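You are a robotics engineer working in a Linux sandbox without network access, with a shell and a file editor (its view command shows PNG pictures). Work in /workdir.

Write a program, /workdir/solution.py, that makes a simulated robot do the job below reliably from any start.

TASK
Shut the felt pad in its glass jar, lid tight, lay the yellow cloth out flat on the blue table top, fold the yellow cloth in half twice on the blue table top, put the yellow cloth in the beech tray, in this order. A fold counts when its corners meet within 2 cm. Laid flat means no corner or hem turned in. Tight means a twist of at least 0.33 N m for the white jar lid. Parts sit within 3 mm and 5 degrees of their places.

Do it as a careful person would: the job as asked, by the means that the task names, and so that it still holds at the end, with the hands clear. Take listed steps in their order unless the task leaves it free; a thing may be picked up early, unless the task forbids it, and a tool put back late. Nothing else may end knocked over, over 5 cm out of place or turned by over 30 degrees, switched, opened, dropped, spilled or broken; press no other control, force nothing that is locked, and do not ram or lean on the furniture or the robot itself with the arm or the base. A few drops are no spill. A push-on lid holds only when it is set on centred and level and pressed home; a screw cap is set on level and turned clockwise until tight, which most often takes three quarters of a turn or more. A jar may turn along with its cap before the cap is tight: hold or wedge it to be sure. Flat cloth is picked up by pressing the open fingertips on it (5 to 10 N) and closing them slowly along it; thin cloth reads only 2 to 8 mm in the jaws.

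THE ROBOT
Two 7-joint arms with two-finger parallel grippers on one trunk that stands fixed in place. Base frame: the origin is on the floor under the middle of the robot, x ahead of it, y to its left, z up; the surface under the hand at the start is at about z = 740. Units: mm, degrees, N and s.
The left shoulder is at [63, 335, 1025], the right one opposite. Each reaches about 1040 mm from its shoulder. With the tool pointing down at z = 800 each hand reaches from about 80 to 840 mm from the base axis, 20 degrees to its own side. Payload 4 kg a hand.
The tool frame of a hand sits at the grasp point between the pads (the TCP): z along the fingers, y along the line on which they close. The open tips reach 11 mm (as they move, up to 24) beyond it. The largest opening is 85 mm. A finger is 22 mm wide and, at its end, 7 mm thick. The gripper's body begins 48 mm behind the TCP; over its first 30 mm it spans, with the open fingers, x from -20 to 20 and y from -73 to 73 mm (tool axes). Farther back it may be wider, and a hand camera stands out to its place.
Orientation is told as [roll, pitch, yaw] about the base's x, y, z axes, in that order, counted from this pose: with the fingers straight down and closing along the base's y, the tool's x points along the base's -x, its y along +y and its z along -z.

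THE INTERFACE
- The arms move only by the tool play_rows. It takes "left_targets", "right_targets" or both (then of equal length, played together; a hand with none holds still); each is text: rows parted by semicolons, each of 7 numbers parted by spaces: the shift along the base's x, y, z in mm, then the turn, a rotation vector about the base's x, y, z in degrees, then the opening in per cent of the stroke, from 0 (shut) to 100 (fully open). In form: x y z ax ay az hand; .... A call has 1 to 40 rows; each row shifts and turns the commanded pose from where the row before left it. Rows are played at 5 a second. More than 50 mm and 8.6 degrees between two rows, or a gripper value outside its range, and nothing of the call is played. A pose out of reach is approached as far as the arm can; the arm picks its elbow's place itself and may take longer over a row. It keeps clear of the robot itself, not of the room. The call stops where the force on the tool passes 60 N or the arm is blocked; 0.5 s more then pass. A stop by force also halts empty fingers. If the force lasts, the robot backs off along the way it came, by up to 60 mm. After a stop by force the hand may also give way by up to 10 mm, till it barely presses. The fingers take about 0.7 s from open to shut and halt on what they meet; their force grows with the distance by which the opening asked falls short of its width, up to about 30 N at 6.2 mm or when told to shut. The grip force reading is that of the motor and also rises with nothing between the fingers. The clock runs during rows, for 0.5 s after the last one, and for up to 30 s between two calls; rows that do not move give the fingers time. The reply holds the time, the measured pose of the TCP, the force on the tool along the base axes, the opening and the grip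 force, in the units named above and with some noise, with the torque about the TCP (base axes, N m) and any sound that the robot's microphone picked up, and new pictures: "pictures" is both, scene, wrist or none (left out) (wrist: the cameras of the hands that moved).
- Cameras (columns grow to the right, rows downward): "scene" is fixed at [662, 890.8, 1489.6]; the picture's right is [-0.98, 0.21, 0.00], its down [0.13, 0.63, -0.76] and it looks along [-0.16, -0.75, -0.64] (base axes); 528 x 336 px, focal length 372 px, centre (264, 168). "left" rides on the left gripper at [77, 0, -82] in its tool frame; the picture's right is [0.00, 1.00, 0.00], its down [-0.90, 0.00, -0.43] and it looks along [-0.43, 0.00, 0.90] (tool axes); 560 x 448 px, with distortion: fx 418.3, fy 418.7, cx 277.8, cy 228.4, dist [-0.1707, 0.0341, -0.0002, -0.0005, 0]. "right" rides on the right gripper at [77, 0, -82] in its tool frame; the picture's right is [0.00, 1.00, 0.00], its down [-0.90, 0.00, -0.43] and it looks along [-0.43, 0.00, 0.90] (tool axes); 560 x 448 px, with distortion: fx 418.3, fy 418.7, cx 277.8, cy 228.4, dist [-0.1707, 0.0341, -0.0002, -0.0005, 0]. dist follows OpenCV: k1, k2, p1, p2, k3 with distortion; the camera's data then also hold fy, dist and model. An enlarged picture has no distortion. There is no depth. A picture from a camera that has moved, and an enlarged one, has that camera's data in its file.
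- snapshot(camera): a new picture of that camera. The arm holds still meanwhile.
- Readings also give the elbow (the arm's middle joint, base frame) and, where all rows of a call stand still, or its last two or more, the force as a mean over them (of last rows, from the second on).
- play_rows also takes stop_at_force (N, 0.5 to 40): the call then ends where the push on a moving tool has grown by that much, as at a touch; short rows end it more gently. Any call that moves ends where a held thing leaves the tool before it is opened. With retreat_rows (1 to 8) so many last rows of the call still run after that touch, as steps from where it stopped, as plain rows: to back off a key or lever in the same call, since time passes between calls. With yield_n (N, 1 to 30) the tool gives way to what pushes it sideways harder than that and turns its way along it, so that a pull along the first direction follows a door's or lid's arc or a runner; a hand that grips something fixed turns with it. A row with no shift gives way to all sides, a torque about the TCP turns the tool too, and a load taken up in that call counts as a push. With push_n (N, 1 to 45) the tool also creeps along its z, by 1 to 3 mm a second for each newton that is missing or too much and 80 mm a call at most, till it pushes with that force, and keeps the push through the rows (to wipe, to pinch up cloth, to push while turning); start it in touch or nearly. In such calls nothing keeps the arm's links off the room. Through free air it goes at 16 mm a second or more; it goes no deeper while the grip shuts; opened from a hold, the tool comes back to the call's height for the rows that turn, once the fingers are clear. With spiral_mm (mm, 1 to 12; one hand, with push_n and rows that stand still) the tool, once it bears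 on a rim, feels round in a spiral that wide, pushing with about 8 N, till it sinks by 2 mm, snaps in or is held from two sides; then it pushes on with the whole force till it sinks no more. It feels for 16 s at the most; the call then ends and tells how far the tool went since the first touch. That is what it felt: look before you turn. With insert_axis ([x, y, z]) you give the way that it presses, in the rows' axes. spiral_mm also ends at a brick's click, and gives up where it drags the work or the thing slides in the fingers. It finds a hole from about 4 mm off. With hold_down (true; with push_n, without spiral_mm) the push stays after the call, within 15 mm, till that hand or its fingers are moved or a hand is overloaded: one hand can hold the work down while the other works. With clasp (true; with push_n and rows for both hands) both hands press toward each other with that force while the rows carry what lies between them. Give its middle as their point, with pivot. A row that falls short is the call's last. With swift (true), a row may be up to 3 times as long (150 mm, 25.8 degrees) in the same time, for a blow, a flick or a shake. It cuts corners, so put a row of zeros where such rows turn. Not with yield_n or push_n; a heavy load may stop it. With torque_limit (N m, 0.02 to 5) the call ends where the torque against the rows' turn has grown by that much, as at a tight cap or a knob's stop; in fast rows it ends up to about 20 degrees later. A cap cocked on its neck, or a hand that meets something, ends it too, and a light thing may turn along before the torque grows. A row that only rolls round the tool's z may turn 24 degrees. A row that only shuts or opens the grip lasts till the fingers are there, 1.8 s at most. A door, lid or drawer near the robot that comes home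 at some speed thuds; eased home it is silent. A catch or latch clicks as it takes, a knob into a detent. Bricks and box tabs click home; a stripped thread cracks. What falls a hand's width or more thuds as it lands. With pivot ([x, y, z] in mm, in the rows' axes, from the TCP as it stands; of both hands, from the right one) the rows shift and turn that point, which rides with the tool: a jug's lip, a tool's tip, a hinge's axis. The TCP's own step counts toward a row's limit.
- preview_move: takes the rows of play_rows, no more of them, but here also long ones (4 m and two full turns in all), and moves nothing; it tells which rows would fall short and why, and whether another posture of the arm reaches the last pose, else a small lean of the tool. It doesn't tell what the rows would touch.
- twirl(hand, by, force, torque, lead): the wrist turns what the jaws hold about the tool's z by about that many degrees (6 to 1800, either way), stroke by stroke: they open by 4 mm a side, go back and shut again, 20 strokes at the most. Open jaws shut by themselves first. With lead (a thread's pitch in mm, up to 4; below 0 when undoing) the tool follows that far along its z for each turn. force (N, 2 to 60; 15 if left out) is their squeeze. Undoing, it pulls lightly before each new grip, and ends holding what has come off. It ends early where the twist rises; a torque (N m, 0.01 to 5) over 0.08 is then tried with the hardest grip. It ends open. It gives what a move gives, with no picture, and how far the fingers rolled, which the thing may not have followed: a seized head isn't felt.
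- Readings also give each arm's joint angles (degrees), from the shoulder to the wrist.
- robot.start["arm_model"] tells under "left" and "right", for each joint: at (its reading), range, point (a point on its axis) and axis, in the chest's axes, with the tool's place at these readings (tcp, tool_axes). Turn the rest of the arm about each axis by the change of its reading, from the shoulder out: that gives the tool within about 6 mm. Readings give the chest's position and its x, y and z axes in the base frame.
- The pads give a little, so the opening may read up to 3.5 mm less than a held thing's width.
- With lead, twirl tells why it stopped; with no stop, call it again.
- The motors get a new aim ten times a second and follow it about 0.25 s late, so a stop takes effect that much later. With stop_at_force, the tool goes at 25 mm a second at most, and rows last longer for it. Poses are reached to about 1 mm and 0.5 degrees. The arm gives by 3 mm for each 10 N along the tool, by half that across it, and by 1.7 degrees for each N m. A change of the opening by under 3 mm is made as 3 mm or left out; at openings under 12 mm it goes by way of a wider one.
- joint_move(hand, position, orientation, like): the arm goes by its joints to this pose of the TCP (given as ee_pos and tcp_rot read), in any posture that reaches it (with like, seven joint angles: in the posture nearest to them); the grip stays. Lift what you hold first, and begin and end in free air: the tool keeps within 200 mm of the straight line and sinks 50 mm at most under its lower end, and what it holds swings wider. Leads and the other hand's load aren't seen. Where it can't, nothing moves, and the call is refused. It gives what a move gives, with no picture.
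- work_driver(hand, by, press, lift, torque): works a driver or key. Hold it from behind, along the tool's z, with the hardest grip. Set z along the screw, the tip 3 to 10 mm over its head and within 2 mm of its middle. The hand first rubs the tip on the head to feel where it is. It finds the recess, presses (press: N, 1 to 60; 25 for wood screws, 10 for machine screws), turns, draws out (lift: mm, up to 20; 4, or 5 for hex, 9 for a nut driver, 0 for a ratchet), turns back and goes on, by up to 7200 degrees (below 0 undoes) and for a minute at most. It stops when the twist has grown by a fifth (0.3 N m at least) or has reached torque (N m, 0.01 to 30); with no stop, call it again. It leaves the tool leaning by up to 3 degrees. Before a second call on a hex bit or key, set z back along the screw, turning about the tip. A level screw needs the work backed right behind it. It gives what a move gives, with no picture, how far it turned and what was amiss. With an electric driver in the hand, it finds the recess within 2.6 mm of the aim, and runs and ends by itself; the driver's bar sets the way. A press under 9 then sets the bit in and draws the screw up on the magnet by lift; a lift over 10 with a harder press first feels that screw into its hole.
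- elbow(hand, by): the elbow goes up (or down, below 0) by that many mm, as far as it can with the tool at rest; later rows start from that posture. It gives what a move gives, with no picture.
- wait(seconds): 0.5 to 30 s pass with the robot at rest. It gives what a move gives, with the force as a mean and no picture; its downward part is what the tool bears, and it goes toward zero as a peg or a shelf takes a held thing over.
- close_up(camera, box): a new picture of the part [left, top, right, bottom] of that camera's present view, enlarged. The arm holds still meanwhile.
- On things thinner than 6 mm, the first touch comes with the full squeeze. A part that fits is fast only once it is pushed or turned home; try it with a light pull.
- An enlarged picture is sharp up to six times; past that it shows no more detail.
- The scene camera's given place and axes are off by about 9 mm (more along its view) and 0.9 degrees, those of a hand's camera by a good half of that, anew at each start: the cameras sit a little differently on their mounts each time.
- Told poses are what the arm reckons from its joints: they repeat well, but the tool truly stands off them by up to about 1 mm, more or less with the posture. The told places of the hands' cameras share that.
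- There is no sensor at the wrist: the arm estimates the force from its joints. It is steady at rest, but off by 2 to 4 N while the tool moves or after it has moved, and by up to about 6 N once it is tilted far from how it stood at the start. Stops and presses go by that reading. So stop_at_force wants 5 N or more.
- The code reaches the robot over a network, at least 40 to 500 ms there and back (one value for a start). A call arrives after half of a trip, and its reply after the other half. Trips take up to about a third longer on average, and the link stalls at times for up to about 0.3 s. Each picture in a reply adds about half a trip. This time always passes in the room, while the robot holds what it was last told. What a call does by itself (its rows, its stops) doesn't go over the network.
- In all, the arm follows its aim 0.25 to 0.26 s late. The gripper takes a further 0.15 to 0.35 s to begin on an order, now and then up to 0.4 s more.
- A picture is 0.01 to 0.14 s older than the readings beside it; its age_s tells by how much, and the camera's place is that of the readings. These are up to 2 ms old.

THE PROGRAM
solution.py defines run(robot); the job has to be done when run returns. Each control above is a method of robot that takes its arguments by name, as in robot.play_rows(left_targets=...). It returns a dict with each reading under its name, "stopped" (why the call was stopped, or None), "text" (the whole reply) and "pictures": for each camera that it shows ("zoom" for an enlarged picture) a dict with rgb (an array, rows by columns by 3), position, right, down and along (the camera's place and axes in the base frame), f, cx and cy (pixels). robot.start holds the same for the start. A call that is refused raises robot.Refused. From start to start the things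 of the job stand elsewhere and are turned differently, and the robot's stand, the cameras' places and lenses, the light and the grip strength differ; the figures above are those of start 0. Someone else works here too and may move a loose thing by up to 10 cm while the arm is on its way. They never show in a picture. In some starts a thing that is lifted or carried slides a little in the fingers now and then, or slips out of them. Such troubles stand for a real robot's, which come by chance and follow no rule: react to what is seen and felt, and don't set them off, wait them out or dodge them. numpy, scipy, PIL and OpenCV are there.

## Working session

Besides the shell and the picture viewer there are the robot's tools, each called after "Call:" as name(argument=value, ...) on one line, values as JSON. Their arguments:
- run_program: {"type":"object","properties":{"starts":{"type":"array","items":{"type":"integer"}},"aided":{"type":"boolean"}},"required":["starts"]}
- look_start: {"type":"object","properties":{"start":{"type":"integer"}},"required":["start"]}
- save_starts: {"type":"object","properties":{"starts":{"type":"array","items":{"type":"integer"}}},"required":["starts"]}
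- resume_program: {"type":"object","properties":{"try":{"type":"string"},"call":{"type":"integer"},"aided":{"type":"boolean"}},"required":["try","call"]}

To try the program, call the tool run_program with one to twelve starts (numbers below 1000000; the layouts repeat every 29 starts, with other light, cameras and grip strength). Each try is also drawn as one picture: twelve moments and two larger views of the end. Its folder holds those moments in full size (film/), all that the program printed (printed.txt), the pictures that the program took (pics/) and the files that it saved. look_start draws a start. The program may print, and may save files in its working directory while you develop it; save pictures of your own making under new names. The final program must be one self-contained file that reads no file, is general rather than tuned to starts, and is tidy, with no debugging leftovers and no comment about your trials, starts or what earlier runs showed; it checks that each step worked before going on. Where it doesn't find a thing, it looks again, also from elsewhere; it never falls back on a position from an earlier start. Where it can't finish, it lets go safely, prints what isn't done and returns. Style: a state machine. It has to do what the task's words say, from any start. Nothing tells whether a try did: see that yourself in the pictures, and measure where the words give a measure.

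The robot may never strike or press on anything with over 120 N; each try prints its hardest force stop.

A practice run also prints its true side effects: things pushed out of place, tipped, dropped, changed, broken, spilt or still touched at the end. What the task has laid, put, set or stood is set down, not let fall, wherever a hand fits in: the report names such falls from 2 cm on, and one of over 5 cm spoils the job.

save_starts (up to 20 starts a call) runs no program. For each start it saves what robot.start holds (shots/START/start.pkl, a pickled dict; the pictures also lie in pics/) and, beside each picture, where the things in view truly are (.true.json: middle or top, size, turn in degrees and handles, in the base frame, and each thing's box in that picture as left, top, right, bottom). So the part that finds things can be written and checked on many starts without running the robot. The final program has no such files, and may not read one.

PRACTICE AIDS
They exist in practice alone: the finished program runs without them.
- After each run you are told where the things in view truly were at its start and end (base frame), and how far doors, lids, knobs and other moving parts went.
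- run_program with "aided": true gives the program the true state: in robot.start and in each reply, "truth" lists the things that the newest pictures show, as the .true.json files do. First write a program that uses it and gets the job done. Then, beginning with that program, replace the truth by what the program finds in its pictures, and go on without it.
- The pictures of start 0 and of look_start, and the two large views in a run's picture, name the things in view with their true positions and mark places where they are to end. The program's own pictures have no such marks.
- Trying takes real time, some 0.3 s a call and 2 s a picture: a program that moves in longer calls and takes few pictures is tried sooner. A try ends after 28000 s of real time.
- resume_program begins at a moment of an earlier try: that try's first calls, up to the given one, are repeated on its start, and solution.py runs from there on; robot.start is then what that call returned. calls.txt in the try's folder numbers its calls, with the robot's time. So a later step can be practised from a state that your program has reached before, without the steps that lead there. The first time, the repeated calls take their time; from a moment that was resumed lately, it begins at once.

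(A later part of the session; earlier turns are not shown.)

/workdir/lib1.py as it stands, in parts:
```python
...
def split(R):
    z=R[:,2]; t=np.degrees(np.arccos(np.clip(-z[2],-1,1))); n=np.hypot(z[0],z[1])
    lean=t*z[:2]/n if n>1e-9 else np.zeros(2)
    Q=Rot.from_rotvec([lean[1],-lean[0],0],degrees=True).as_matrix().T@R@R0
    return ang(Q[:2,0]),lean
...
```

```bash
cd /workdir && cat tools/f5.py | head -50; ls -d runs/0[67]* | sed 's/_start.*//' | uniq -c | tr '\n' ' '; ls -d src_*; for r in 070 071 072 073 074 075 076 077 078 079; do echo == $r; python tools/f5.py $r 2>/dev/null | cut -c1-200; done
```

```text
import re,sys,glob,numpy as np
rows=[]
for d in sorted(glob.glob('/workdir/runs/0*')):
    try: L=open(d+'/log.txt').read().split('\n')
    except: continue
    st=''; pre=None; plan=None; gaps=''
    for l in L:
        if l.startswith('STATE'): st=l.split()[1]
        if 'PLAN' in l and st=='second_fold': plan=l
        if st=='second_fold' and 'follow<' in l and 'lay_down' in l: gaps=' '.join(re.findall(r'gap ([\d.]+)',l))
        if 'LOOK' in l and ' q [' in l:
            q=np.array(eval(re.search(r'q (\[\[.*\]\])',l)[1]),float); D=np.linalg.norm(q[:,None]-q,axis=2)
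            if st=='second_fold':
                a=0; b=int(np.argsort(D[0])[1]); c,e=[i for i in range(4) if i not in(a,b)]
                if abs(c-a)%2==0: c,e=e,c
                idx=[a,b,c,e] if q[a,2]+q[c,2]>=q[b,2]+q[e,2] else [b,a,e,c]
                pre=(q,D,idx); plan=None
            elif st=='stow' and pre and plan:
                q0,D0,i=pre; ln=max(D0[i[0],i[2]],D0[i[1],i[3]])
                m=re.search(r'turn (-?\d+).*way (-?\d+)',plan)
                rows.append((b if False else ('01' if {i[0],i[1]} in({0,1},{2,3}) else '03'),d.split('/')[-1],ln,max(D0[i[0],i[1]],D0[i[2],i[3]]),D[i[0],i[1]],D[i[2],i[3]],D[i[0],i[2]],D[i[1],i[3]],D.max(),m[1],m[2],gaps,re.findall(r'tilt(\d+)',plan))); pre=None
for r in sorted(rows): print(r[0],r[1],'len %.0f pre %.0f | WU %.0f %.0f UU %.0f WW %.0f max %.0f'%r[2:9],'turn',r[9],'way',r[10],'gaps',r[11],*r[12])
      1 runs/060       1 runs/061      12 runs/062       1 runs/063       1 runs/064       1 runs/065       1 runs/066       1 runs/067      12 runs/068       1 runs/069       1 runs/070       1 runs/071       1 runs/072       1 runs/073      12 runs/074       1 runs/075      12 runs/076      12 runs/077      12 runs/078      12 runs/079 src_021
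src_025
src_028
src_043
src_045
src_048
src_053
src_058
src_065
src_ctx_0705
src_ctx_0830
src_ctx_0930
src_ctx_1055
src_ctx_1135
== 070
01 021_start12 len 374 pre 51 | WU 43 51 UU 28 WW 5 max 51 turn 87 way 90 gaps  0 24
01 021_start25 len 375 pre 68 | WU 80 61 UU 97 WW 46 max 104 turn -89 way 90 gaps  24 0
01 025_start18 len 376 pre 4 | WU 2 5 UU 12 WW 9 max 13 turn 91 way 90 gaps  0 24
01 028_start11 len 378 pre 14 | WU 7 12 UU 15 WW 4 max 15 turn -87 way 90 gaps 4.8 4.4 24 0
01 028_start14 len 376 pre 6 | WU 55 11 UU 53 WW 4 max 58 turn 90 way 90 gaps 5.3 7.1 0 24
01 028_start17 len 375 pre 8 | WU 120 81 UU 14 WW 30 max 120 turn 90 way 90 gaps 4.1 2.4 0 24
01 028_start3 len 375 pre 8 | WU 123 168 UU 48 WW 15 max 168 turn -90 way 90 gaps 2.3 5.2 32 0
01 028_start6 len 373 pre 14 | WU 125 196 UU 80 WW 25 max 196 turn -90 way 90 gaps 2.4 4.0 24 0
01 028_start9 len 378 pre 10 | WU 3 15 UU 16 WW 4 max 16 turn 90 way 90 gaps 4.2 5.3 0 24
01 043_start61 len 376 pre 12 | WU 91 3 UU 93 WW 6 max 93 turn -91 way 90 gaps 4.8 3.1 24 0
01 043_start64 len 377 pre 14 | WU 14 30 UU 22 WW 7 max 31 turn 0 way 0 gaps 2.2 4.1 0 24
01 043_start70 len 371 pre 12 | WU 11 16 UU 10 WW 6 max 17 turn 0 way 0 gaps 4.3 4.3 0 16
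01 045_start78 len 378 pre 6 | WU 57 11 UU 43 WW 48 max 57 turn 22 way 22 gaps 1.7 4.1 0 8
01 045_start82 len 377 pre 23 | WU 78 7 UU 55 WW 39 max 78 turn 16 way 22 gaps 3.1 3.7 0 32
01 062_start101 len 375 pre 9 | WU 28 6 UU 29 WW 50 max 56 turn -0 way 0 gaps 4.4 4.8 0 40
01 062_start87 len 375 pre 3 | WU 24 13 UU 10 WW 6 max 24 turn -0 way 0 gaps 3.5 4.8 0 40
01 062_start92 len 373 pre 5 | WU 20 62 UU 39 WW 5 max 62 turn 22 way 22 gaps 4.0 5.2 0 40
01 062_start98 len 374 pre 17 | WU 4 11 UU 26 WW 35 max 35 turn 4 way 0 gaps 5.1 2.4 40 0
01 066_start92 len 373 pre 5 | WU 140 121 UU 31 WW 13 max 151 turn 22 way 22 gaps 4.4 2.8 0 40
01 067_start92 len 373 pre 5 | WU 11 12 UU 9 WW 4 max 15 turn 22 way 22 gaps 4.8 5.2 0 40
01 068_start127 len 378 pre 20 | WU 119 92 UU 76 WW 11 max 131 turn 5 way 0 gaps 3.3 2.4 40 0
01 074_start147 len 375 pre 19 | WU 24 60 UU 50 WW 5 max 60 turn 1 way 0 gaps 3.7 4.1 40 16
01 076_start193 len 375 pre 5 | WU 25 56 UU 27 WW 58 max 82 turn -45 way -45 gaps 3.7 3.7 24 0
01 076_start195 len 378 pre 7 | WU 112 131 UU 23 WW 78 max 152 turn 0 way 0 gaps 2.9 12.7 0 24
03 021_start2 len 351 pre 62 | WU 216 64 UU 37 WW 234 max 241 turn 86 way 90 gaps  0 24
03 021_start5 len 355 pre 36 | WU 30 41 UU 33 WW 35 max 58 turn -89 way 90 gaps  24 0
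03 021_start6 len 352 pre 41 | WU 14 26 UU 8 WW 23 max 34 turn -89 way 90 gaps  16 0
03 024_start6 len 356 pre 6 | WU 3 11 UU 17 WW 5 max 17 turn 90 way 90 gaps  0 16
03 025_start24 len 358 pre 11 | WU 9 10 UU 15 WW 7 max 16 turn -2 way -180 gaps  0 24
03 028_start1 len 357 pre 10 | WU 174 171 UU 19 WW 15 max 189 turn 90 way 90 gaps 4.6 2.7 0 24
03 028_start12 len 355 pre 6 | WU 6 14 UU 15 WW 5 max 15 turn 91 way 90 gaps 5.6 3.9 0 24
03 028_start2 len 356 pre 7 | WU 21 62 UU 61 WW 7 max 69 turn 90 way 90 gaps 5.2 4.5 0 24
03 028_start22 len 359 pre 39 | WU 170 155 UU 35 WW 15 max 177 turn 3 way 0 gaps 2.3 4.3 24 0
03 028_start3 len 358 pre 5 | WU 106 194 UU 100 WW 60 max 194 turn 90 way 90 gaps 2.9 2.3 8 24
03 028_start6 len 356 pre 10 | WU 122 100 UU 62 WW 147 max 150 turn -90 way 90 gaps 2.4 4.0 24 0
03 029_start3 len 358 pre 5 | WU 115 184 UU 56 WW 72 max 184 turn 90 way 90 gaps 2.3 2.3 8 24
03 030_start3 len 358 pre 5 | WU 172 152 UU 48 WW 35 max 200 turn 90 way 90 gaps 2.3 2.3 8 32
03 040_start3 len 358 pre 5 | WU 9 14 UU 16 WW 10 max 20 turn 90 way 90 gaps 2.3 4.0 8 24
03 043_start59 len 351 pre 9 | WU 2 11 UU 12 WW 4 max 14 turn -1 way 0 gaps 4.0 5.9 0 24
03 043_start59 len 357 pre 6 | WU 5 17 UU 14 WW 1 max 17 turn -1 way 0 gaps 4.3 5.2 0 24
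03 043_start61 len 356 pre 6 | WU 87 4 UU 85 WW 6 max 87 turn -90 way 90 gaps 4.1 3.6 24 0
03 043_start66 len 351 pre 19 | WU 23 80 UU 67 WW 7 max 83 turn 90 way 90 gaps 4.5 3.8 0 24
03 062_start102 len 352 pre 35 | WU 10 37 UU 25 WW 28 max 37 turn 21 way 22 gaps 2.9 4.3 0 40
03 062_start105 len 358 pre 16 | WU 9 8 UU 12 WW 11 max 18 turn -0 way 0 gaps 3.6 4.3 0 40
03 062_start112 len 356 pre 7 | WU 24 5 UU 7 WW 20 max 24 turn 22 way 22 gaps 2.7 4.6 0 40
03 062_start88 len 355 pre 6 | WU 19 5 UU 6 WW 17 max 21 turn -0 way 0 gaps 4.9 3.0 40 0
03 062_start95 len 354 pre 5 | WU 10 4 UU 11 WW 5 max 13 turn 44 way 45 gaps 2.1 4.8 0 40
03 068_start119 len 349 pre 126 | WU 7 9 UU 12 WW 6 max 15 turn 22 way 22 gaps 3.3 5.2 0 40
03 068_start122 len 358 pre 11 | WU 15 8 UU 14 WW 8 max 21 turn -0 way 0 gaps 5.2 3.2 40 0
03 068_start135 len 356 pre 3 | WU 9 5 UU 34 WW 29 max 38 turn -0 way -180 gaps 2.9 4.0 0 40
03 071_start122 len 358 pre 11 | WU 20 7 UU 26 WW 11 max 30 turn -0 way 0 gaps 4.3 3.2 40 0
03 072_start122 len 358 pre 11 | WU 15 5 UU 30 WW 16 max 30 turn -0 way 0 gaps 4.1 3.2 24 0
03 074_start150 len 356 pre 7 | WU 8 16 UU 17 WW 6 max 18 turn 0 way 0 gaps 6.5 5.1 0 8
03 076_start200 len 356 pre 7 | WU 55 13 UU 90 WW 57 max 98 turn 0 way 0 gaps 0.0 1.6 16 0
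03 077_start204 len 355 pre 5 | WU 13 13 UU 15 WW 9 max 21 turn 1 way 0 gaps 3.6 2.7 16 0
03 077_start205 len 355 pre 10 | WU 153 180 UU 50 WW 88 max 230 turn 43 way -45 gaps 2.5 1.6 0 0
03 077_start205 len 358 pre 16 | WU 26 17 UU 44 WW 60 max 60 turn 46 way -45 gaps 4.3 4.0 0 0
03 077_start207 len 349 pre 25 | WU 26 15 UU 6 WW 21 max 26 turn -24 way 0 gaps 2.9 3.6 32 0
03 077_start212 len 356 pre 26 | WU 30 25 UU 25 WW 9 max 33 turn 0 way 0 gaps 2.9 3.1 0 8
03 077_start212 len 356 pre 12 | WU 12 19 UU 14 WW 3 max 19 turn -0 way 0 gaps 1.6 2.9 0 8
03 077_start213 len 353 pre 13 | WU 105 97 UU 23 WW 10 max 105 turn 23 way 22 gaps 2.5 3.6 0 24
03 077_start216 len 353 pre 13 | WU 113 198 UU 11 WW 85 max 198 turn 1 way 0 gaps 2.2 2.5 0 16
03 077_start216 len 358 pre 15 | WU 32 25 UU 15 WW 3 max 32 turn 45 way -45 gaps 3.6 2.9 0 0
03 077_start219 len 316 pre 10 | WU 24 3 UU 42 WW 20 max 44 turn -4 way 0 gaps 7.3 3.1 0 24
03 077_start221 len 354 pre 4 | WU 10 12 UU 10 WW 2 max 13 turn -0 way 0 gaps 3.8 3.2 0 24
03 077_start221 len 357 pre 3 | WU 8 15 UU 13 WW 2 max 15 turn 0 way 0 gaps 4.8 3.2 0 24
03 077_start223 len 355 pre 11 | WU 21 14 UU 29 WW 34 max 45 turn -7 way 68 gaps 4.0 4.3 0 0
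03 077_start224 len 355 pre 6 | WU 14 14 UU 55 WW 53 max 64 turn 1 way 0 gaps 3.2 3.5 0 8
03 077_start224 len 356 pre 6 | WU 291 189 UU 88 WW 73 max 291 turn -68 way 22 gaps 2.3 2.0 0 24
03 077_start224 len 357 pre 9 | WU 18 21 UU 16 WW 15 max 27 turn -0 way 0 gaps 2.9 4.1 0 8
03 077_start224 len 357 pre 5 | WU 12 22 UU 7 WW 5 max 22 turn 1 way 0 gaps 2.9 3.5 0 8
03 077_start225 len 354 pre 77 | WU 56 28 UU 6 WW 40 max 57 turn -20 way 0 gaps 3.1 3.6 40 0
03 078_start108 len 354 pre 8 | WU 24 9 UU 31 WW 4 max 31 turn 0 way 0 gaps 3.2 3.6 0 16
03 078_start134 len 357 pre 20 | WU 38 10 UU 15 WW 42 max 44 turn 1 way 0 gaps 4.0 3.2 0 24
03 078_start163 len 356 pre 3 | WU 20 30 UU 16 WW 9 max 34 turn 0 way 0 gaps 4.0 2.4 0 24
03 078_start166 len 353 pre 20 | WU 21 27 UU 40 WW 16 max 40 turn -0 way 0 gaps 4.0 3.3 16 0
03 078_start192 len 353 pre 5 | WU 9 9 UU 11 WW 4 max 12 turn -0 way 0 gaps 4.3 3.6 0 24
03 078_start253 len 355 pre 9 | WU 26 16 UU 33 WW 5 max 33 turn 1 way 0 gaps 3.6 4.3 0 8
03 078_start369 len 352 pre 11 | WU 57 14 UU 10 WW 56 max 65 turn -67 way -158 gaps 3.4 2.3 24 0
03 078_start47 len 351 pre 25 | WU 15 86 UU 30 WW 120 max 120 turn 1 way 0 gaps 3.8 2.1 0 24
03 079_start134 len 353 pre 8 | WU 246 232 UU 16 WW 99 max 260 turn -1 way 0 gaps 2.3 2.0 0 24
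03 079_start137 len 356 pre 9 | WU 35 8 UU 23 WW 9 max 35 turn 0 way 0 gaps 4.5 3.1 0 8
03 079_start163 len 358 pre 6 | WU 16 13 UU 12 WW 10 max 21 turn -0 way 0 gaps 4.4 3.6 0 24
03 079_start192 len 354 pre 13 | WU 129 149 UU 8 WW 62 max 149 turn -1 way 0 gaps 2.4 3.2 0 24
03 079_start250 len 355 pre 7 | WU 163 151 UU 19 WW 39 max 181 turn 44 way -45 gaps 2.9 3.5 0 0
03 079_start279 len 356 pre 7 | WU 135 152 UU 4 WW 48 max 152 turn 0 way 0 gaps 2.3 2.9 0 24
03 079_start369 len 353 pre 11 | WU 9 17 UU 8 WW 2 max 17 turn -67 way 22 gaps 3.4 3.4 0 24
03 079_start50 len 357 pre 9 | WU 136 185 UU 18 WW 54 max 185 turn 0 way 0 gaps 5.3 2.4 0 8
== 071
01 021_start12 len 374 pre 51 | WU 43 51 UU 28 WW 5 max 51 turn 87 way 90 gaps  0 24
01 021_start25 len 375 pre 68 | WU 80 61 UU 97 WW 46 max 104 turn -89 way 90 gaps  24 0
01 025_start18 len 376 pre 4 | WU 2 5 UU 12 WW 9 max 13 turn 91 way 90 gaps  0 24
01 028_start11 len 378 pre 14 | WU 7 12 UU 15 WW 4 max 15 turn -87 way 90 gaps 4.8 4.4 24 0
01 028_start14 len 376 pre 6 | WU 55 11 UU 53 WW 4 max 58 turn 90 way 90 gaps 5.3 7.1 0 24
01 028_start17 len 375 pre 8 | WU 120 81 UU 14 WW 30 max 120 turn 90 way 90 gaps 4.1 2.4 0 24
01 028_start3 len 375 pre 8 | WU 123 168 UU 48 WW 15 max 168 turn -90 way 90 gaps 2.3 5.2 32 0
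01 028_start6 len 373 pre 14 | WU 125 196 UU 80 WW 25 max 196 turn -90 way 90 gaps 2.4 4.0 24 0
01 028_start9 len 378 pre 10 | WU 3 15 UU 16 WW 4 max 16 turn 90 way 90 gaps 4.2 5.3 0 24
01 043_start61 len 376 pre 12 | WU 91 3 UU 93 WW 6 max 93 turn -91 way 90 gaps 4.8 3.1 24 0
01 043_start64 len 377 pre 14 | WU 14 30 UU 22 WW 7 max 31 turn 0 way 0 gaps 2.2 4.1 0 24
01 043_start70 len 371 pre 12 | WU 11 16 UU 10 WW 6 max 17 turn 0 way 0 gaps 4.3 4.3 0 16
01 045_start78 len 378 pre 6 | WU 57 11 UU 43 WW 48 max 57 turn 22 way 22 gaps 1.7 4.1 0 8
01 045_start82 len 377 pre 23 | WU 78 7 UU 55 WW 39 max 78 turn 16 way 22 gaps 3.1 3.7 0 32
01 062_start101 len 375 pre 9 | WU 28 6 UU 29 WW 50 max 56 turn -0 way 0 gaps 4.4 4.8 0 40
01 062_start87 len 375 pre 3 | WU 24 13 UU 10 WW 6 max 24 turn -0 way 0 gaps 3.5 4.8 0 40
01 062_start92 len 373 pre 5 | WU 20 62 UU 39 WW 5 max 62 turn 22 way 22 gaps 4.0 5.2 0 40
01 062_start98 len 374 pre 17 | WU 4 11 UU 26 WW 35 max 35 turn 4 way 0 gaps 5.1 2.4 40 0
01 066_start92 len 373 pre 5 | WU 140 121 UU 31 WW 13 max 151 turn 22 way 22 gaps 4.4 2.8 0 40
01 067_start92 len 373 pre 5 | WU 11 12 UU 9 WW 4 max 15 turn 22 way 22 gaps 4.8 5.2 0 40
01 068_start127 len 378 pre 20 | WU 119 92 UU 76 WW 11 max 131 turn 5 way 0 gaps 3.3 2.4 40 0
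01 074_start147 len 375 pre 19 | WU 24 60 UU 50 WW 5 max 60 turn 1 way 0 gaps 3.7 4.1 40 16
01 076_start193 len 375 pre 5 | WU 25 56 UU 27 WW 58 max 82 turn -45 way -45 gaps 3.7 3.7 24 0
01 076_start195 len 378 pre 7 | WU 112 131 UU 23 WW 78 max 152 turn 0 way 0 gaps 2.9 12.7 0 24
03 021_start2 len 351 pre 62 | WU 216 64 UU 37 WW 234 max 241 turn 86 way 90 gaps  0 24
03 021_start5 len 355 pre 36 | WU 30 41 UU 33 WW 35 max 58 turn -89 way 90 gaps  24 0
03 021_start6 len 352 pre 41 | WU 14 26 UU 8 WW 23 max 34 turn -89 way 90 gaps  16 0
03 024_start6 len 356 pre 6 | WU 3 11 UU 17 WW 5 max 17 turn 90 way 90 gaps  0 16
03 025_start24 len 358 pre 11 | WU 9 10 UU 15 WW 7 max 16 turn -2 way -180 gaps  0 24
03 028_start1 len 357 pre 10 | WU 174 171 UU 19 WW 15 max 189 turn 90 way 90 gaps 4.6 2.7 0 24
03 028_start12 len 355 pre 6 | WU 6 14 UU 15 WW 5 max 15 turn 91 way 90 gaps 5.6 3.9 0 24
03 028_start2 len 356 pre 7 | WU 21 62 UU 61 WW 7 max 69 turn 90 way 90 gaps 5.2 4.5 0 24
03 028_start22 len 359 pre 39 | WU 170 155 UU 35 WW 15 max 177 turn 3 way 0 gaps 2.3 4.3 24 0
03 028_start3 len 358 pre 5 | WU 106 194 UU 100 WW 60 max 194 turn 90 way 90 gaps 2.9 2.3 8 24
03 028_start6 len 356 pre 10 | WU 122 100 UU 62 WW 147 max 150 turn -90 way 90 gaps 2.4 4.0 24 0
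03 029_start3 len 358 pre 5 | WU 115 184 UU 56 WW 72 max 184 turn 90 way 90 gaps 2.3 2.3 8 24
03 030_start3 len 358 pre 5 | WU 172 152 UU 48 WW 35 max 200 turn 90 way 90 gaps 2.3 2.3 8 32
03 040_start3 len 358 pre 5 | WU 9 14 UU 16 WW 10 max 20 turn 90 way 90 gaps 2.3 4.0 8 24
03 043_start59 len 351 pre 9 | WU 2 11 UU 12 WW 4 max 14 turn -1 way 0 gaps 4.0 5.9 0 24
03 043_start59 len 357 pre 6 | WU 5 17 UU 14 WW 1 max 17 turn -1 way 0 gaps 4.3 5.2 0 24
03 043_start61 len 356 pre 6 | WU 87 4 UU 85 WW 6 max 87 turn -90 way 90 gaps 4.1 3.6 24 0
03 043_start66 len 351 pre 19 | WU 23 80 UU 67 WW 7 max 83 turn 90 way 90 gaps 4.5 3.8 0 24
03 062_start102 len 352 pre 35 | WU 10 37 UU 25 WW 28 max 37 turn 21 way 22 gaps 2.9 4.3 0 40
03 062_start105 len 358 pre 16 | WU 9 8 UU 12 WW 11 max 18 turn -0 way 0 gaps 3.6 4.3 0 40
03 062_start112 len 356 pre 7 | WU 24 5 UU 7 WW 20 max 24 turn 22 way 22 gaps 2.7 4.6 0 40
03 062_start88 len 355 pre 6 | WU 19 5 UU 6 WW 17 max 21 turn -0 way 0 gaps 4.9 3.0 40 0
03 062_start95 len 354 pre 5 | WU 10 4 UU 11 WW 5 max 13 turn 44 way 45 gaps 2.1 4.8 0 40
03 068_start119 len 349 pre 126 | WU 7 9 UU 12 WW 6 max 15 turn 22 way 22 gaps 3.3 5.2 0 40
03 068_start122 len 358 pre 11 | WU 15 8 UU 14 WW 8 max 21 turn -0 way 0 gaps 5.2 3.2 40 0
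03 068_start135 len 356 pre 3 | WU 9 5 UU 34 WW 29 max 38 turn -0 way -180 gaps 2.9 4.0 0 40
03 071_start122 len 358 pre 11 | WU 20 7 UU 26 WW 11 max 30 turn -0 way 0 gaps 4.3 3.2 40 0
03 072_start122 len 358 pre 11 | WU 15 5 UU 30 WW 16 max 30 turn -0 way 0 gaps 4.1 3.2 24 0
03 074_start150 len 356 pre 7 | WU 8 16 UU 17 WW 6 max 18 turn 0 way 0 gaps 6.5 5.1 0 8
03 076_start200 len 356 pre 7 | WU 55 13 UU 90 WW 57 max 98 turn 0 way 0 gaps 0.0 1.6 16 0
03 077_start204 len 355 pre 5 | WU 13 13 UU 15 WW 9 max 21 turn 1 way 0 gaps 3.6 2.7 16 0
03 077_start205 len 355 pre 10 | WU 153 180 UU 50 WW 88 max 230 turn 43 way -45 gaps 2.5 1.6 0 0
< truncated lines 183-763 >
...pre 23 | WU 78 7 UU 55 WW 39 max 78 turn 16 way 22 gaps 3.1 3.7 0 32
01 062_start101 len 375 pre 9 | WU 28 6 UU 29 WW 50 max 56 turn -0 way 0 gaps 4.4 4.8 0 40
01 062_start87 len 375 pre 3 | WU 24 13 UU 10 WW 6 max 24 turn -0 way 0 gaps 3.5 4.8 0 40
01 062_start92 len 373 pre 5 | WU 20 62 UU 39 WW 5 max 62 turn 22 way 22 gaps 4.0 5.2 0 40
01 062_start98 len 374 pre 17 | WU 4 11 UU 26 WW 35 max 35 turn 4 way 0 gaps 5.1 2.4 40 0
01 066_start92 len 373 pre 5 | WU 140 121 UU 31 WW 13 max 151 turn 22 way 22 gaps 4.4 2.8 0 40
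01 067_start92 len 373 pre 5 | WU 11 12 UU 9 WW 4 max 15 turn 22 way 22 gaps 4.8 5.2 0 40
01 068_start127 len 378 pre 20 | WU 119 92 UU 76 WW 11 max 131 turn 5 way 0 gaps 3.3 2.4 40 0
01 074_start147 len 375 pre 19 | WU 24 60 UU 50 WW 5 max 60 turn 1 way 0 gaps 3.7 4.1 40 16
01 076_start193 len 375 pre 5 | WU 25 56 UU 27 WW 58 max 82 turn -45 way -45 gaps 3.7 3.7 24 0
01 076_start195 len 378 pre 7 | WU 112 131 UU 23 WW 78 max 152 turn 0 way 0 gaps 2.9 12.7 0 24
03 021_start2 len 351 pre 62 | WU 216 64 UU 37 WW 234 max 241 turn 86 way 90 gaps  0 24
03 021_start5 len 355 pre 36 | WU 30 41 UU 33 WW 35 max 58 turn -89 way 90 gaps  24 0
03 021_start6 len 352 pre 41 | WU 14 26 UU 8 WW 23 max 34 turn -89 way 90 gaps  16 0
03 024_start6 len 356 pre 6 | WU 3 11 UU 17 WW 5 max 17 turn 90 way 90 gaps  0 16
03 025_start24 len 358 pre 11 | WU 9 10 UU 15 WW 7 max 16 turn -2 way -180 gaps  0 24
03 028_start1 len 357 pre 10 | WU 174 171 UU 19 WW 15 max 189 turn 90 way 90 gaps 4.6 2.7 0 24
03 028_start12 len 355 pre 6 | WU 6 14 UU 15 WW 5 max 15 turn 91 way 90 gaps 5.6 3.9 0 24
03 028_start2 len 356 pre 7 | WU 21 62 UU 61 WW 7 max 69 turn 90 way 90 gaps 5.2 4.5 0 24
03 028_start22 len 359 pre 39 | WU 170 155 UU 35 WW 15 max 177 turn 3 way 0 gaps 2.3 4.3 24 0
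03 028_start3 len 358 pre 5 | WU 106 194 UU 100 WW 60 max 194 turn 90 way 90 gaps 2.9 2.3 8 24
03 028_start6 len 356 pre 10 | WU 122 100 UU 62 WW 147 max 150 turn -90 way 90 gaps 2.4 4.0 24 0
03 029_start3 len 358 pre 5 | WU 115 184 UU 56 WW 72 max 184 turn 90 way 90 gaps 2.3 2.3 8 24
03 030_start3 len 358 pre 5 | WU 172 152 UU 48 WW 35 max 200 turn 90 way 90 gaps 2.3 2.3 8 32
03 040_start3 len 358 pre 5 | WU 9 14 UU 16 WW 10 max 20 turn 90 way 90 gaps 2.3 4.0 8 24
03 043_start59 len 351 pre 9 | WU 2 11 UU 12 WW 4 max 14 turn -1 way 0 gaps 4.0 5.9 0 24
03 043_start59 len 357 pre 6 | WU 5 17 UU 14 WW 1 max 17 turn -1 way 0 gaps 4.3 5.2 0 24
03 043_start61 len 356 pre 6 | WU 87 4 UU 85 WW 6 max 87 turn -90 way 90 gaps 4.1 3.6 24 0
03 043_start66 len 351 pre 19 | WU 23 80 UU 67 WW 7 max 83 turn 90 way 90 gaps 4.5 3.8 0 24
03 062_start102 len 352 pre 35 | WU 10 37 UU 25 WW 28 max 37 turn 21 way 22 gaps 2.9 4.3 0 40
03 062_start105 len 358 pre 16 | WU 9 8 UU 12 WW 11 max 18 turn -0 way 0 gaps 3.6 4.3 0 40
03 062_start112 len 356 pre 7 | WU 24 5 UU 7 WW 20 max 24 turn 22 way 22 gaps 2.7 4.6 0 40
03 062_start88 len 355 pre 6 | WU 19 5 UU 6 WW 17 max 21 turn -0 way 0 gaps 4.9 3.0 40 0
03 062_start95 len 354 pre 5 | WU 10 4 UU 11 WW 5 max 13 turn 44 way 45 gaps 2.1 4.8 0 40
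03 068_start119 len 349 pre 126 | WU 7 9 UU 12 WW 6 max 15 turn 22 way 22 gaps 3.3 5.2 0 40
03 068_start122 len 358 pre 11 | WU 15 8 UU 14 WW 8 max 21 turn -0 way 0 gaps 5.2 3.2 40 0
03 068_start135 len 356 pre 3 | WU 9 5 UU 34 WW 29 max 38 turn -0 way -180 gaps 2.9 4.0 0 40
03 071_start122 len 358 pre 11 | WU 20 7 UU 26 WW 11 max 30 turn -0 way 0 gaps 4.3 3.2 40 0
03 072_start122 len 358 pre 11 | WU 15 5 UU 30 WW 16 max 30 turn -0 way 0 gaps 4.1 3.2 24 0
03 074_start150 len 356 pre 7 | WU 8 16 UU 17 WW 6 max 18 turn 0 way 0 gaps 6.5 5.1 0 8
03 076_start200 len 356 pre 7 | WU 55 13 UU 90 WW 57 max 98 turn 0 way 0 gaps 0.0 1.6 16 0
03 077_start204 len 355 pre 5 | WU 13 13 UU 15 WW 9 max 21 turn 1 way 0 gaps 3.6 2.7 16 0
03 077_start205 len 355 pre 10 | WU 153 180 UU 50 WW 88 max 230 turn 43 way -45 gaps 2.5 1.6 0 0
03 077_start205 len 358 pre 16 | WU 26 17 UU 44 WW 60 max 60 turn 46 way -45 gaps 4.3 4.0 0 0
03 077_start207 len 349 pre 25 | WU 26 15 UU 6 WW 21 max 26 turn -24 way 0 gaps 2.9 3.6 32 0
03 077_start212 len 356 pre 26 | WU 30 25 UU 25 WW 9 max 33 turn 0 way 0 gaps 2.9 3.1 0 8
03 077_start212 len 356 pre 12 | WU 12 19 UU 14 WW 3 max 19 turn -0 way 0 gaps 1.6 2.9 0 8
03 077_start213 len 353 pre 13 | WU 105 97 UU 23 WW 10 max 105 turn 23 way 22 gaps 2.5 3.6 0 24
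03 077_start216 len 353 pre 13 | WU 113 198 UU 11 WW 85 max 198 turn 1 way 0 gaps 2.2 2.5 0 16
03 077_start216 len 358 pre 15 | WU 32 25 UU 15 WW 3 max 32 turn 45 way -45 gaps 3.6 2.9 0 0
03 077_start219 len 316 pre 10 | WU 24 3 UU 42 WW 20 max 44 turn -4 way 0 gaps 7.3 3.1 0 24
03 077_start221 len 354 pre 4 | WU 10 12 UU 10 WW 2 max 13 turn -0 way 0 gaps 3.8 3.2 0 24
03 077_start221 len 357 pre 3 | WU 8 15 UU 13 WW 2 max 15 turn 0 way 0 gaps 4.8 3.2 0 24
03 077_start223 len 355 pre 11 | WU 21 14 UU 29 WW 34 max 45 turn -7 way 68 gaps 4.0 4.3 0 0
03 077_start224 len 355 pre 6 | WU 14 14 UU 55 WW 53 max 64 turn 1 way 0 gaps 3.2 3.5 0 8
03 077_start224 len 356 pre 6 | WU 291 189 UU 88 WW 73 max 291 turn -68 way 22 gaps 2.3 2.0 0 24
03 077_start224 len 357 pre 9 | WU 18 21 UU 16 WW 15 max 27 turn -0 way 0 gaps 2.9 4.1 0 8
03 077_start224 len 357 pre 5 | WU 12 22 UU 7 WW 5 max 22 turn 1 way 0 gaps 2.9 3.5 0 8
03 077_start225 len 354 pre 77 | WU 56 28 UU 6 WW 40 max 57 turn -20 way 0 gaps 3.1 3.6 40 0
03 078_start108 len 354 pre 8 | WU 24 9 UU 31 WW 4 max 31 turn 0 way 0 gaps 3.2 3.6 0 16
03 078_start134 len 357 pre 20 | WU 38 10 UU 15 WW 42 max 44 turn 1 way 0 gaps 4.0 3.2 0 24
03 078_start163 len 356 pre 3 | WU 20 30 UU 16 WW 9 max 34 turn 0 way 0 gaps 4.0 2.4 0 24
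03 078_start166 len 353 pre 20 | WU 21 27 UU 40 WW 16 max 40 turn -0 way 0 gaps 4.0 3.3 16 0
03 078_start192 len 353 pre 5 | WU 9 9 UU 11 WW 4 max 12 turn -0 way 0 gaps 4.3 3.6 0 24
03 078_start253 len 355 pre 9 | WU 26 16 UU 33 WW 5 max 33 turn 1 way 0 gaps 3.6 4.3 0 8
03 078_start369 len 352 pre 11 | WU 57 14 UU 10 WW 56 max 65 turn -67 way -158 gaps 3.4 2.3 24 0
03 078_start47 len 351 pre 25 | WU 15 86 UU 30 WW 120 max 120 turn 1 way 0 gaps 3.8 2.1 0 24
03 079_start134 len 353 pre 8 | WU 246 232 UU 16 WW 99 max 260 turn -1 way 0 gaps 2.3 2.0 0 24
03 079_start137 len 356 pre 9 | WU 35 8 UU 23 WW 9 max 35 turn 0 way 0 gaps 4.5 3.1 0 8
03 079_start163 len 358 pre 6 | WU 16 13 UU 12 WW 10 max 21 turn -0 way 0 gaps 4.4 3.6 0 24
03 079_start192 len 354 pre 13 | WU 129 149 UU 8 WW 62 max 149 turn -1 way 0 gaps 2.4 3.2 0 24
03 079_start250 len 355 pre 7 | WU 163 151 UU 19 WW 39 max 181 turn 44 way -45 gaps 2.9 3.5 0 0
03 079_start279 len 356 pre 7 | WU 135 152 UU 4 WW 48 max 152 turn 0 way 0 gaps 2.3 2.9 0 24
03 079_start369 len 353 pre 11 | WU 9 17 UU 8 WW 2 max 17 turn -67 way 22 gaps 3.4 3.4 0 24
03 079_start50 len 357 pre 9 | WU 136 185 UU 18 WW 54 max 185 turn 0 way 0 gaps 5.3 2.4 0 8
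== 079
01 021_start12 len 374 pre 51 | WU 43 51 UU 28 WW 5 max 51 turn 87 way 90 gaps  0 24
01 021_start25 len 375 pre 68 | WU 80 61 UU 97 WW 46 max 104 turn -89 way 90 gaps  24 0
01 025_start18 len 376 pre 4 | WU 2 5 UU 12 WW 9 max 13 turn 91 way 90 gaps  0 24
01 028_start11 len 378 pre 14 | WU 7 12 UU 15 WW 4 max 15 turn -87 way 90 gaps 4.8 4.4 24 0
01 028_start14 len 376 pre 6 | WU 55 11 UU 53 WW 4 max 58 turn 90 way 90 gaps 5.3 7.1 0 24
01 028_start17 len 375 pre 8 | WU 120 81 UU 14 WW 30 max 120 turn 90 way 90 gaps 4.1 2.4 0 24
01 028_start3 len 375 pre 8 | WU 123 168 UU 48 WW 15 max 168 turn -90 way 90 gaps 2.3 5.2 32 0
01 028_start6 len 373 pre 14 | WU 125 196 UU 80 WW 25 max 196 turn -90 way 90 gaps 2.4 4.0 24 0
01 028_start9 len 378 pre 10 | WU 3 15 UU 16 WW 4 max 16 turn 90 way 90 gaps 4.2 5.3 0 24
01 043_start61 len 376 pre 12 | WU 91 3 UU 93 WW 6 max 93 turn -91 way 90 gaps 4.8 3.1 24 0
01 043_start64 len 377 pre 14 | WU 14 30 UU 22 WW 7 max 31 turn 0 way 0 gaps 2.2 4.1 0 24
01 043_start70 len 371 pre 12 | WU 11 16 UU 10 WW 6 max 17 turn 0 way 0 gaps 4.3 4.3 0 16
01 045_start78 len 378 pre 6 | WU 57 11 UU 43 WW 48 max 57 turn 22 way 22 gaps 1.7 4.1 0 8
01 045_start82 len 377 pre 23 | WU 78 7 UU 55 WW 39 max 78 turn 16 way 22 gaps 3.1 3.7 0 32
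01 062_start101 len 375 pre 9 | WU 28 6 UU 29 WW 50 max 56 turn -0 way 0 gaps 4.4 4.8 0 40
01 062_start87 len 375 pre 3 | WU 24 13 UU 10 WW 6 max 24 turn -0 way 0 gaps 3.5 4.8 0 40
01 062_start92 len 373 pre 5 | WU 20 62 UU 39 WW 5 max 62 turn 22 way 22 gaps 4.0 5.2 0 40
01 062_start98 len 374 pre 17 | WU 4 11 UU 26 WW 35 max 35 turn 4 way 0 gaps 5.1 2.4 40 0
01 066_start92 len 373 pre 5 | WU 140 121 UU 31 WW 13 max 151 turn 22 way 22 gaps 4.4 2.8 0 40
01 067_start92 len 373 pre 5 | WU 11 12 UU 9 WW 4 max 15 turn 22 way 22 gaps 4.8 5.2 0 40
01 068_start127 len 378 pre 20 | WU 119 92 UU 76 WW 11 max 131 turn 5 way 0 gaps 3.3 2.4 40 0
01 074_start147 len 375 pre 19 | WU 24 60 UU 50 WW 5 max 60 turn 1 way 0 gaps 3.7 4.1 40 16
01 076_start193 len 375 pre 5 | WU 25 56 UU 27 WW 58 max 82 turn -45 way -45 gaps 3.7 3.7 24 0
01 076_start195 len 378 pre 7 | WU 112 131 UU 23 WW 78 max 152 turn 0 way 0 gaps 2.9 12.7 0 24
03 021_start2 len 351 pre 62 | WU 216 64 UU 37 WW 234 max 241 turn 86 way 90 gaps  0 24
03 021_start5 len 355 pre 36 | WU 30 41 UU 33 WW 35 max 58 turn -89 way 90 gaps  24 0
03 021_start6 len 352 pre 41 | WU 14 26 UU 8 WW 23 max 34 turn -89 way 90 gaps  16 0
03 024_start6 len 356 pre 6 | WU 3 11 UU 17 WW 5 max 17 turn 90 way 90 gaps  0 16
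03 025_start24 len 358 pre 11 | WU 9 10 UU 15 WW 7 max 16 turn -2 way -180 gaps  0 24
03 028_start1 len 357 pre 10 | WU 174 171 UU 19 WW 15 max 189 turn 90 way 90 gaps 4.6 2.7 0 24
03 028_start12 len 355 pre 6 | WU 6 14 UU 15 WW 5 max 15 turn 91 way 90 gaps 5.6 3.9 0 24
03 028_start2 len 356 pre 7 | WU 21 62 UU 61 WW 7 max 69 turn 90 way 90 gaps 5.2 4.5 0 24
03 028_start22 len 359 pre 39 | WU 170 155 UU 35 WW 15 max 177 turn 3 way 0 gaps 2.3 4.3 24 0
03 028_start3 len 358 pre 5 | WU 106 194 UU 100 WW 60 max 194 turn 90 way 90 gaps 2.9 2.3 8 24
03 028_start6 len 356 pre 10 | WU 122 100 UU 62 WW 147 max 150 turn -90 way 90 gaps 2.4 4.0 24 0
03 029_start3 len 358 pre 5 | WU 115 184 UU 56 WW 72 max 184 turn 90 way 90 gaps 2.3 2.3 8 24
03 030_start3 len 358 pre 5 | WU 172 152 UU 48 WW 35 max 200 turn 90 way 90 gaps 2.3 2.3 8 32
03 040_start3 len 358 pre 5 | WU 9 14 UU 16 WW 10 max 20 turn 90 way 90 gaps 2.3 4.0 8 24
03 043_start59 len 351 pre 9 | WU 2 11 UU 12 WW 4 max 14 turn -1 way 0 gaps 4.0 5.9 0 24
03 043_start59 len 357 pre 6 | WU 5 17 UU 14 WW 1 max 17 turn -1 way 0 gaps 4.3 5.2 0 24
03 043_start61 len 356 pre 6 | WU 87 4 UU 85 WW 6 max 87 turn -90 way 90 gaps 4.1 3.6 24 0
03 043_start66 len 351 pre 19 | WU 23 80 UU 67 WW 7 max 83 turn 90 way 90 gaps 4.5 3.8 0 24
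03 062_start102 len 352 pre 35 | WU 10 37 UU 25 WW 28 max 37 turn 21 way 22 gaps 2.9 4.3 0 40
03 062_start105 len 358 pre 16 | WU 9 8 UU 12 WW 11 max 18 turn -0 way 0 gaps 3.6 4.3 0 40
03 062_start112 len 356 pre 7 | WU 24 5 UU 7 WW 20 max 24 turn 22 way 22 gaps 2.7 4.6 0 40
03 062_start88 len 355 pre 6 | WU 19 5 UU 6 WW 17 max 21 turn -0 way 0 gaps 4.9 3.0 40 0
03 062_start95 len 354 pre 5 | WU 10 4 UU 11 WW 5 max 13 turn 44 way 45 gaps 2.1 4.8 0 40
03 068_start119 len 349 pre 126 | WU 7 9 UU 12 WW 6 max 15 turn 22 way 22 gaps 3.3 5.2 0 40
03 068_start122 len 358 pre 11 | WU 15 8 UU 14 WW 8 max 21 turn -0 way 0 gaps 5.2 3.2 40 0
03 068_start135 len 356 pre 3 | WU 9 5 UU 34 WW 29 max 38 turn -0 way -180 gaps 2.9 4.0 0 40
03 071_start122 len 358 pre 11 | WU 20 7 UU 26 WW 11 max 30 turn -0 way 0 gaps 4.3 3.2 40 0
03 072_start122 len 358 pre 11 | WU 15 5 UU 30 WW 16 max 30 turn -0 way 0 gaps 4.1 3.2 24 0
03 074_start150 len 356 pre 7 | WU 8 16 UU 17 WW 6 max 18 turn 0 way 0 gaps 6.5 5.1 0 8
03 076_start200 len 356 pre 7 | WU 55 13 UU 90 WW 57 max 98 turn 0 way 0 gaps 0.0 1.6 16 0
03 077_start204 len 355 pre 5 | WU 13 13 UU 15 WW 9 max 21 turn 1 way 0 gaps 3.6 2.7 16 0
03 077_start205 len 355 pre 10 | WU 153 180 UU 50 WW 88 max 230 turn 43 way -45 gaps 2.5 1.6 0 0
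03 077_start205 len 358 pre 16 | WU 26 17 UU 44 WW 60 max 60 turn 46 way -45 gaps 4.3 4.0 0 0
03 077_start207 len 349 pre 25 | WU 26 15 UU 6 WW 21 max 26 turn -24 way 0 gaps 2.9 3.6 32 0
03 077_start212 len 356 pre 26 | WU 30 25 UU 25 WW 9 max 33 turn 0 way 0 gaps 2.9 3.1 0 8
03 077_start212 len 356 pre 12 | WU 12 19 UU 14 WW 3 max 19 turn -0 way 0 gaps 1.6 2.9 0 8
03 077_start213 len 353 pre 13 | WU 105 97 UU 23 WW 10 max 105 turn 23 way 22 gaps 2.5 3.6 0 24
03 077_start216 len 353 pre 13 | WU 113 198 UU 11 WW 85 max 198 turn 1 way 0 gaps 2.2 2.5 0 16
03 077_start216 len 358 pre 15 | WU 32 25 UU 15 WW 3 max 32 turn 45 way -45 gaps 3.6 2.9 0 0
03 077_start219 len 316 pre 10 | WU 24 3 UU 42 WW 20 max 44 turn -4 way 0 gaps 7.3 3.1 0 24
03 077_start221 len 354 pre 4 | WU 10 12 UU 10 WW 2 max 13 turn -0 way 0 gaps 3.8 3.2 0 24
03 077_start221 len 357 pre 3 | WU 8 15 UU 13 WW 2 max 15 turn 0 way 0 gaps 4.8 3.2 0 24
03 077_start223 len 355 pre 11 | WU 21 14 UU 29 WW 34 max 45 turn -7 way 68 gaps 4.0 4.3 0 0
03 077_start224 len 355 pre 6 | WU 14 14 UU 55 WW 53 max 64 turn 1 way 0 gaps 3.2 3.5 0 8
03 077_start224 len 356 pre 6 | WU 291 189 UU 88 WW 73 max 291 turn -68 way 22 gaps 2.3 2.0 0 24
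03 077_start224 len 357 pre 9 | WU 18 21 UU 16 WW 15 max 27 turn -0 way 0 gaps 2.9 4.1 0 8
03 077_start224 len 357 pre 5 | WU 12 22 UU 7 WW 5 max 22 turn 1 way 0 gaps 2.9 3.5 0 8
03 077_start225 len 354 pre 77 | WU 56 28 UU 6 WW 40 max 57 turn -20 way 0 gaps 3.1 3.6 40 0
03 078_start108 len 354 pre 8 | WU 24 9 UU 31 WW 4 max 31 turn 0 way 0 gaps 3.2 3.6 0 16
03 078_start134 len 357 pre 20 | WU 38 10 UU 15 WW 42 max 44 turn 1 way 0 gaps 4.0 3.2 0 24
03 078_start163 len 356 pre 3 | WU 20 30 UU 16 WW 9 max 34 turn 0 way 0 gaps 4.0 2.4 0 24
03 078_start166 len 353 pre 20 | WU 21 27 UU 40 WW 16 max 40 turn -0 way 0 gaps 4.0 3.3 16 0
03 078_start192 len 353 pre 5 | WU 9 9 UU 11 WW 4 max 12 turn -0 way 0 gaps 4.3 3.6 0 24
03 078_start253 len 355 pre 9 | WU 26 16 UU 33 WW 5 max 33 turn 1 way 0 gaps 3.6 4.3 0 8
03 078_start369 len 352 pre 11 | WU 57 14 UU 10 WW 56 max 65 turn -67 way -158 gaps 3.4 2.3 24 0
03 078_start47 len 351 pre 25 | WU 15 86 UU 30 WW 120 max 120 turn 1 way 0 gaps 3.8 2.1 0 24
03 079_start134 len 353 pre 8 | WU 246 232 UU 16 WW 99 max 260 turn -1 way 0 gaps 2.3 2.0 0 24
03 079_start137 len 356 pre 9 | WU 35 8 UU 23 WW 9 max 35 turn 0 way 0 gaps 4.5 3.1 0 8
03 079_start163 len 358 pre 6 | WU 16 13 UU 12 WW 10 max 21 turn -0 way 0 gaps 4.4 3.6 0 24
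03 079_start192 len 354 pre 13 | WU 129 149 UU 8 WW 62 max 149 turn -1 way 0 gaps 2.4 3.2 0 24
03 079_start250 len 355 pre 7 | WU 163 151 UU 19 WW 39 max 181 turn 44 way -45 gaps 2.9 3.5 0 0
03 079_start279 len 356 pre 7 | WU 135 152 UU 4 WW 48 max 152 turn 0 way 0 gaps 2.3 2.9 0 24
03 079_start369 len 353 pre 11 | WU 9 17 UU 8 WW 2 max 17 turn -67 way 22 gaps 3.4 3.4 0 24
03 079_start50 len 357 pre 9 | WU 136 185 UU 18 WW 54 max 185 turn 0 way 0 gaps 5.3 2.4 0 8
```

```bash
cd /workdir && ls runs/079_start*/my_* && python - <<'E'
import cv2,glob,numpy as np
fs=sorted(glob.glob('runs/079_start*/my_*shut.png'))
ims=[]
for f in fs:
    im=cv2.imread(f)
    a=im[200:448,130:430]; b=im[448+200:896,130:430]
    t=np.hstack([a,b]); cv2.putText(t,f.split('/')[1][4:]+f.split('/')[2][2:6],(5,20),0,0.7,(0,0,255),2); ims.append(t)
while len(ims)%3: ims.append(np.zeros_like(ims[0]))
cv2.imwrite('out/m.png',np.vstack([np.hstack(ims[i:i+3]) for i in range(0,len(ims),3)]))
E
```

```text
runs/079_start134/my_209_shut.png
runs/079_start137/my_284_shut.png
runs/079_start163/my_222_shut.png
runs/079_start192/my_277_shut.png
runs/079_start250/my_284_shut.png
runs/079_start250/my_287_caught.png
runs/079_start250/my_290_caught.png
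runs/079_start279/my_251_shut.png
runs/079_start369/my_263_shut.png
runs/079_start50/my_269_shut.png
```

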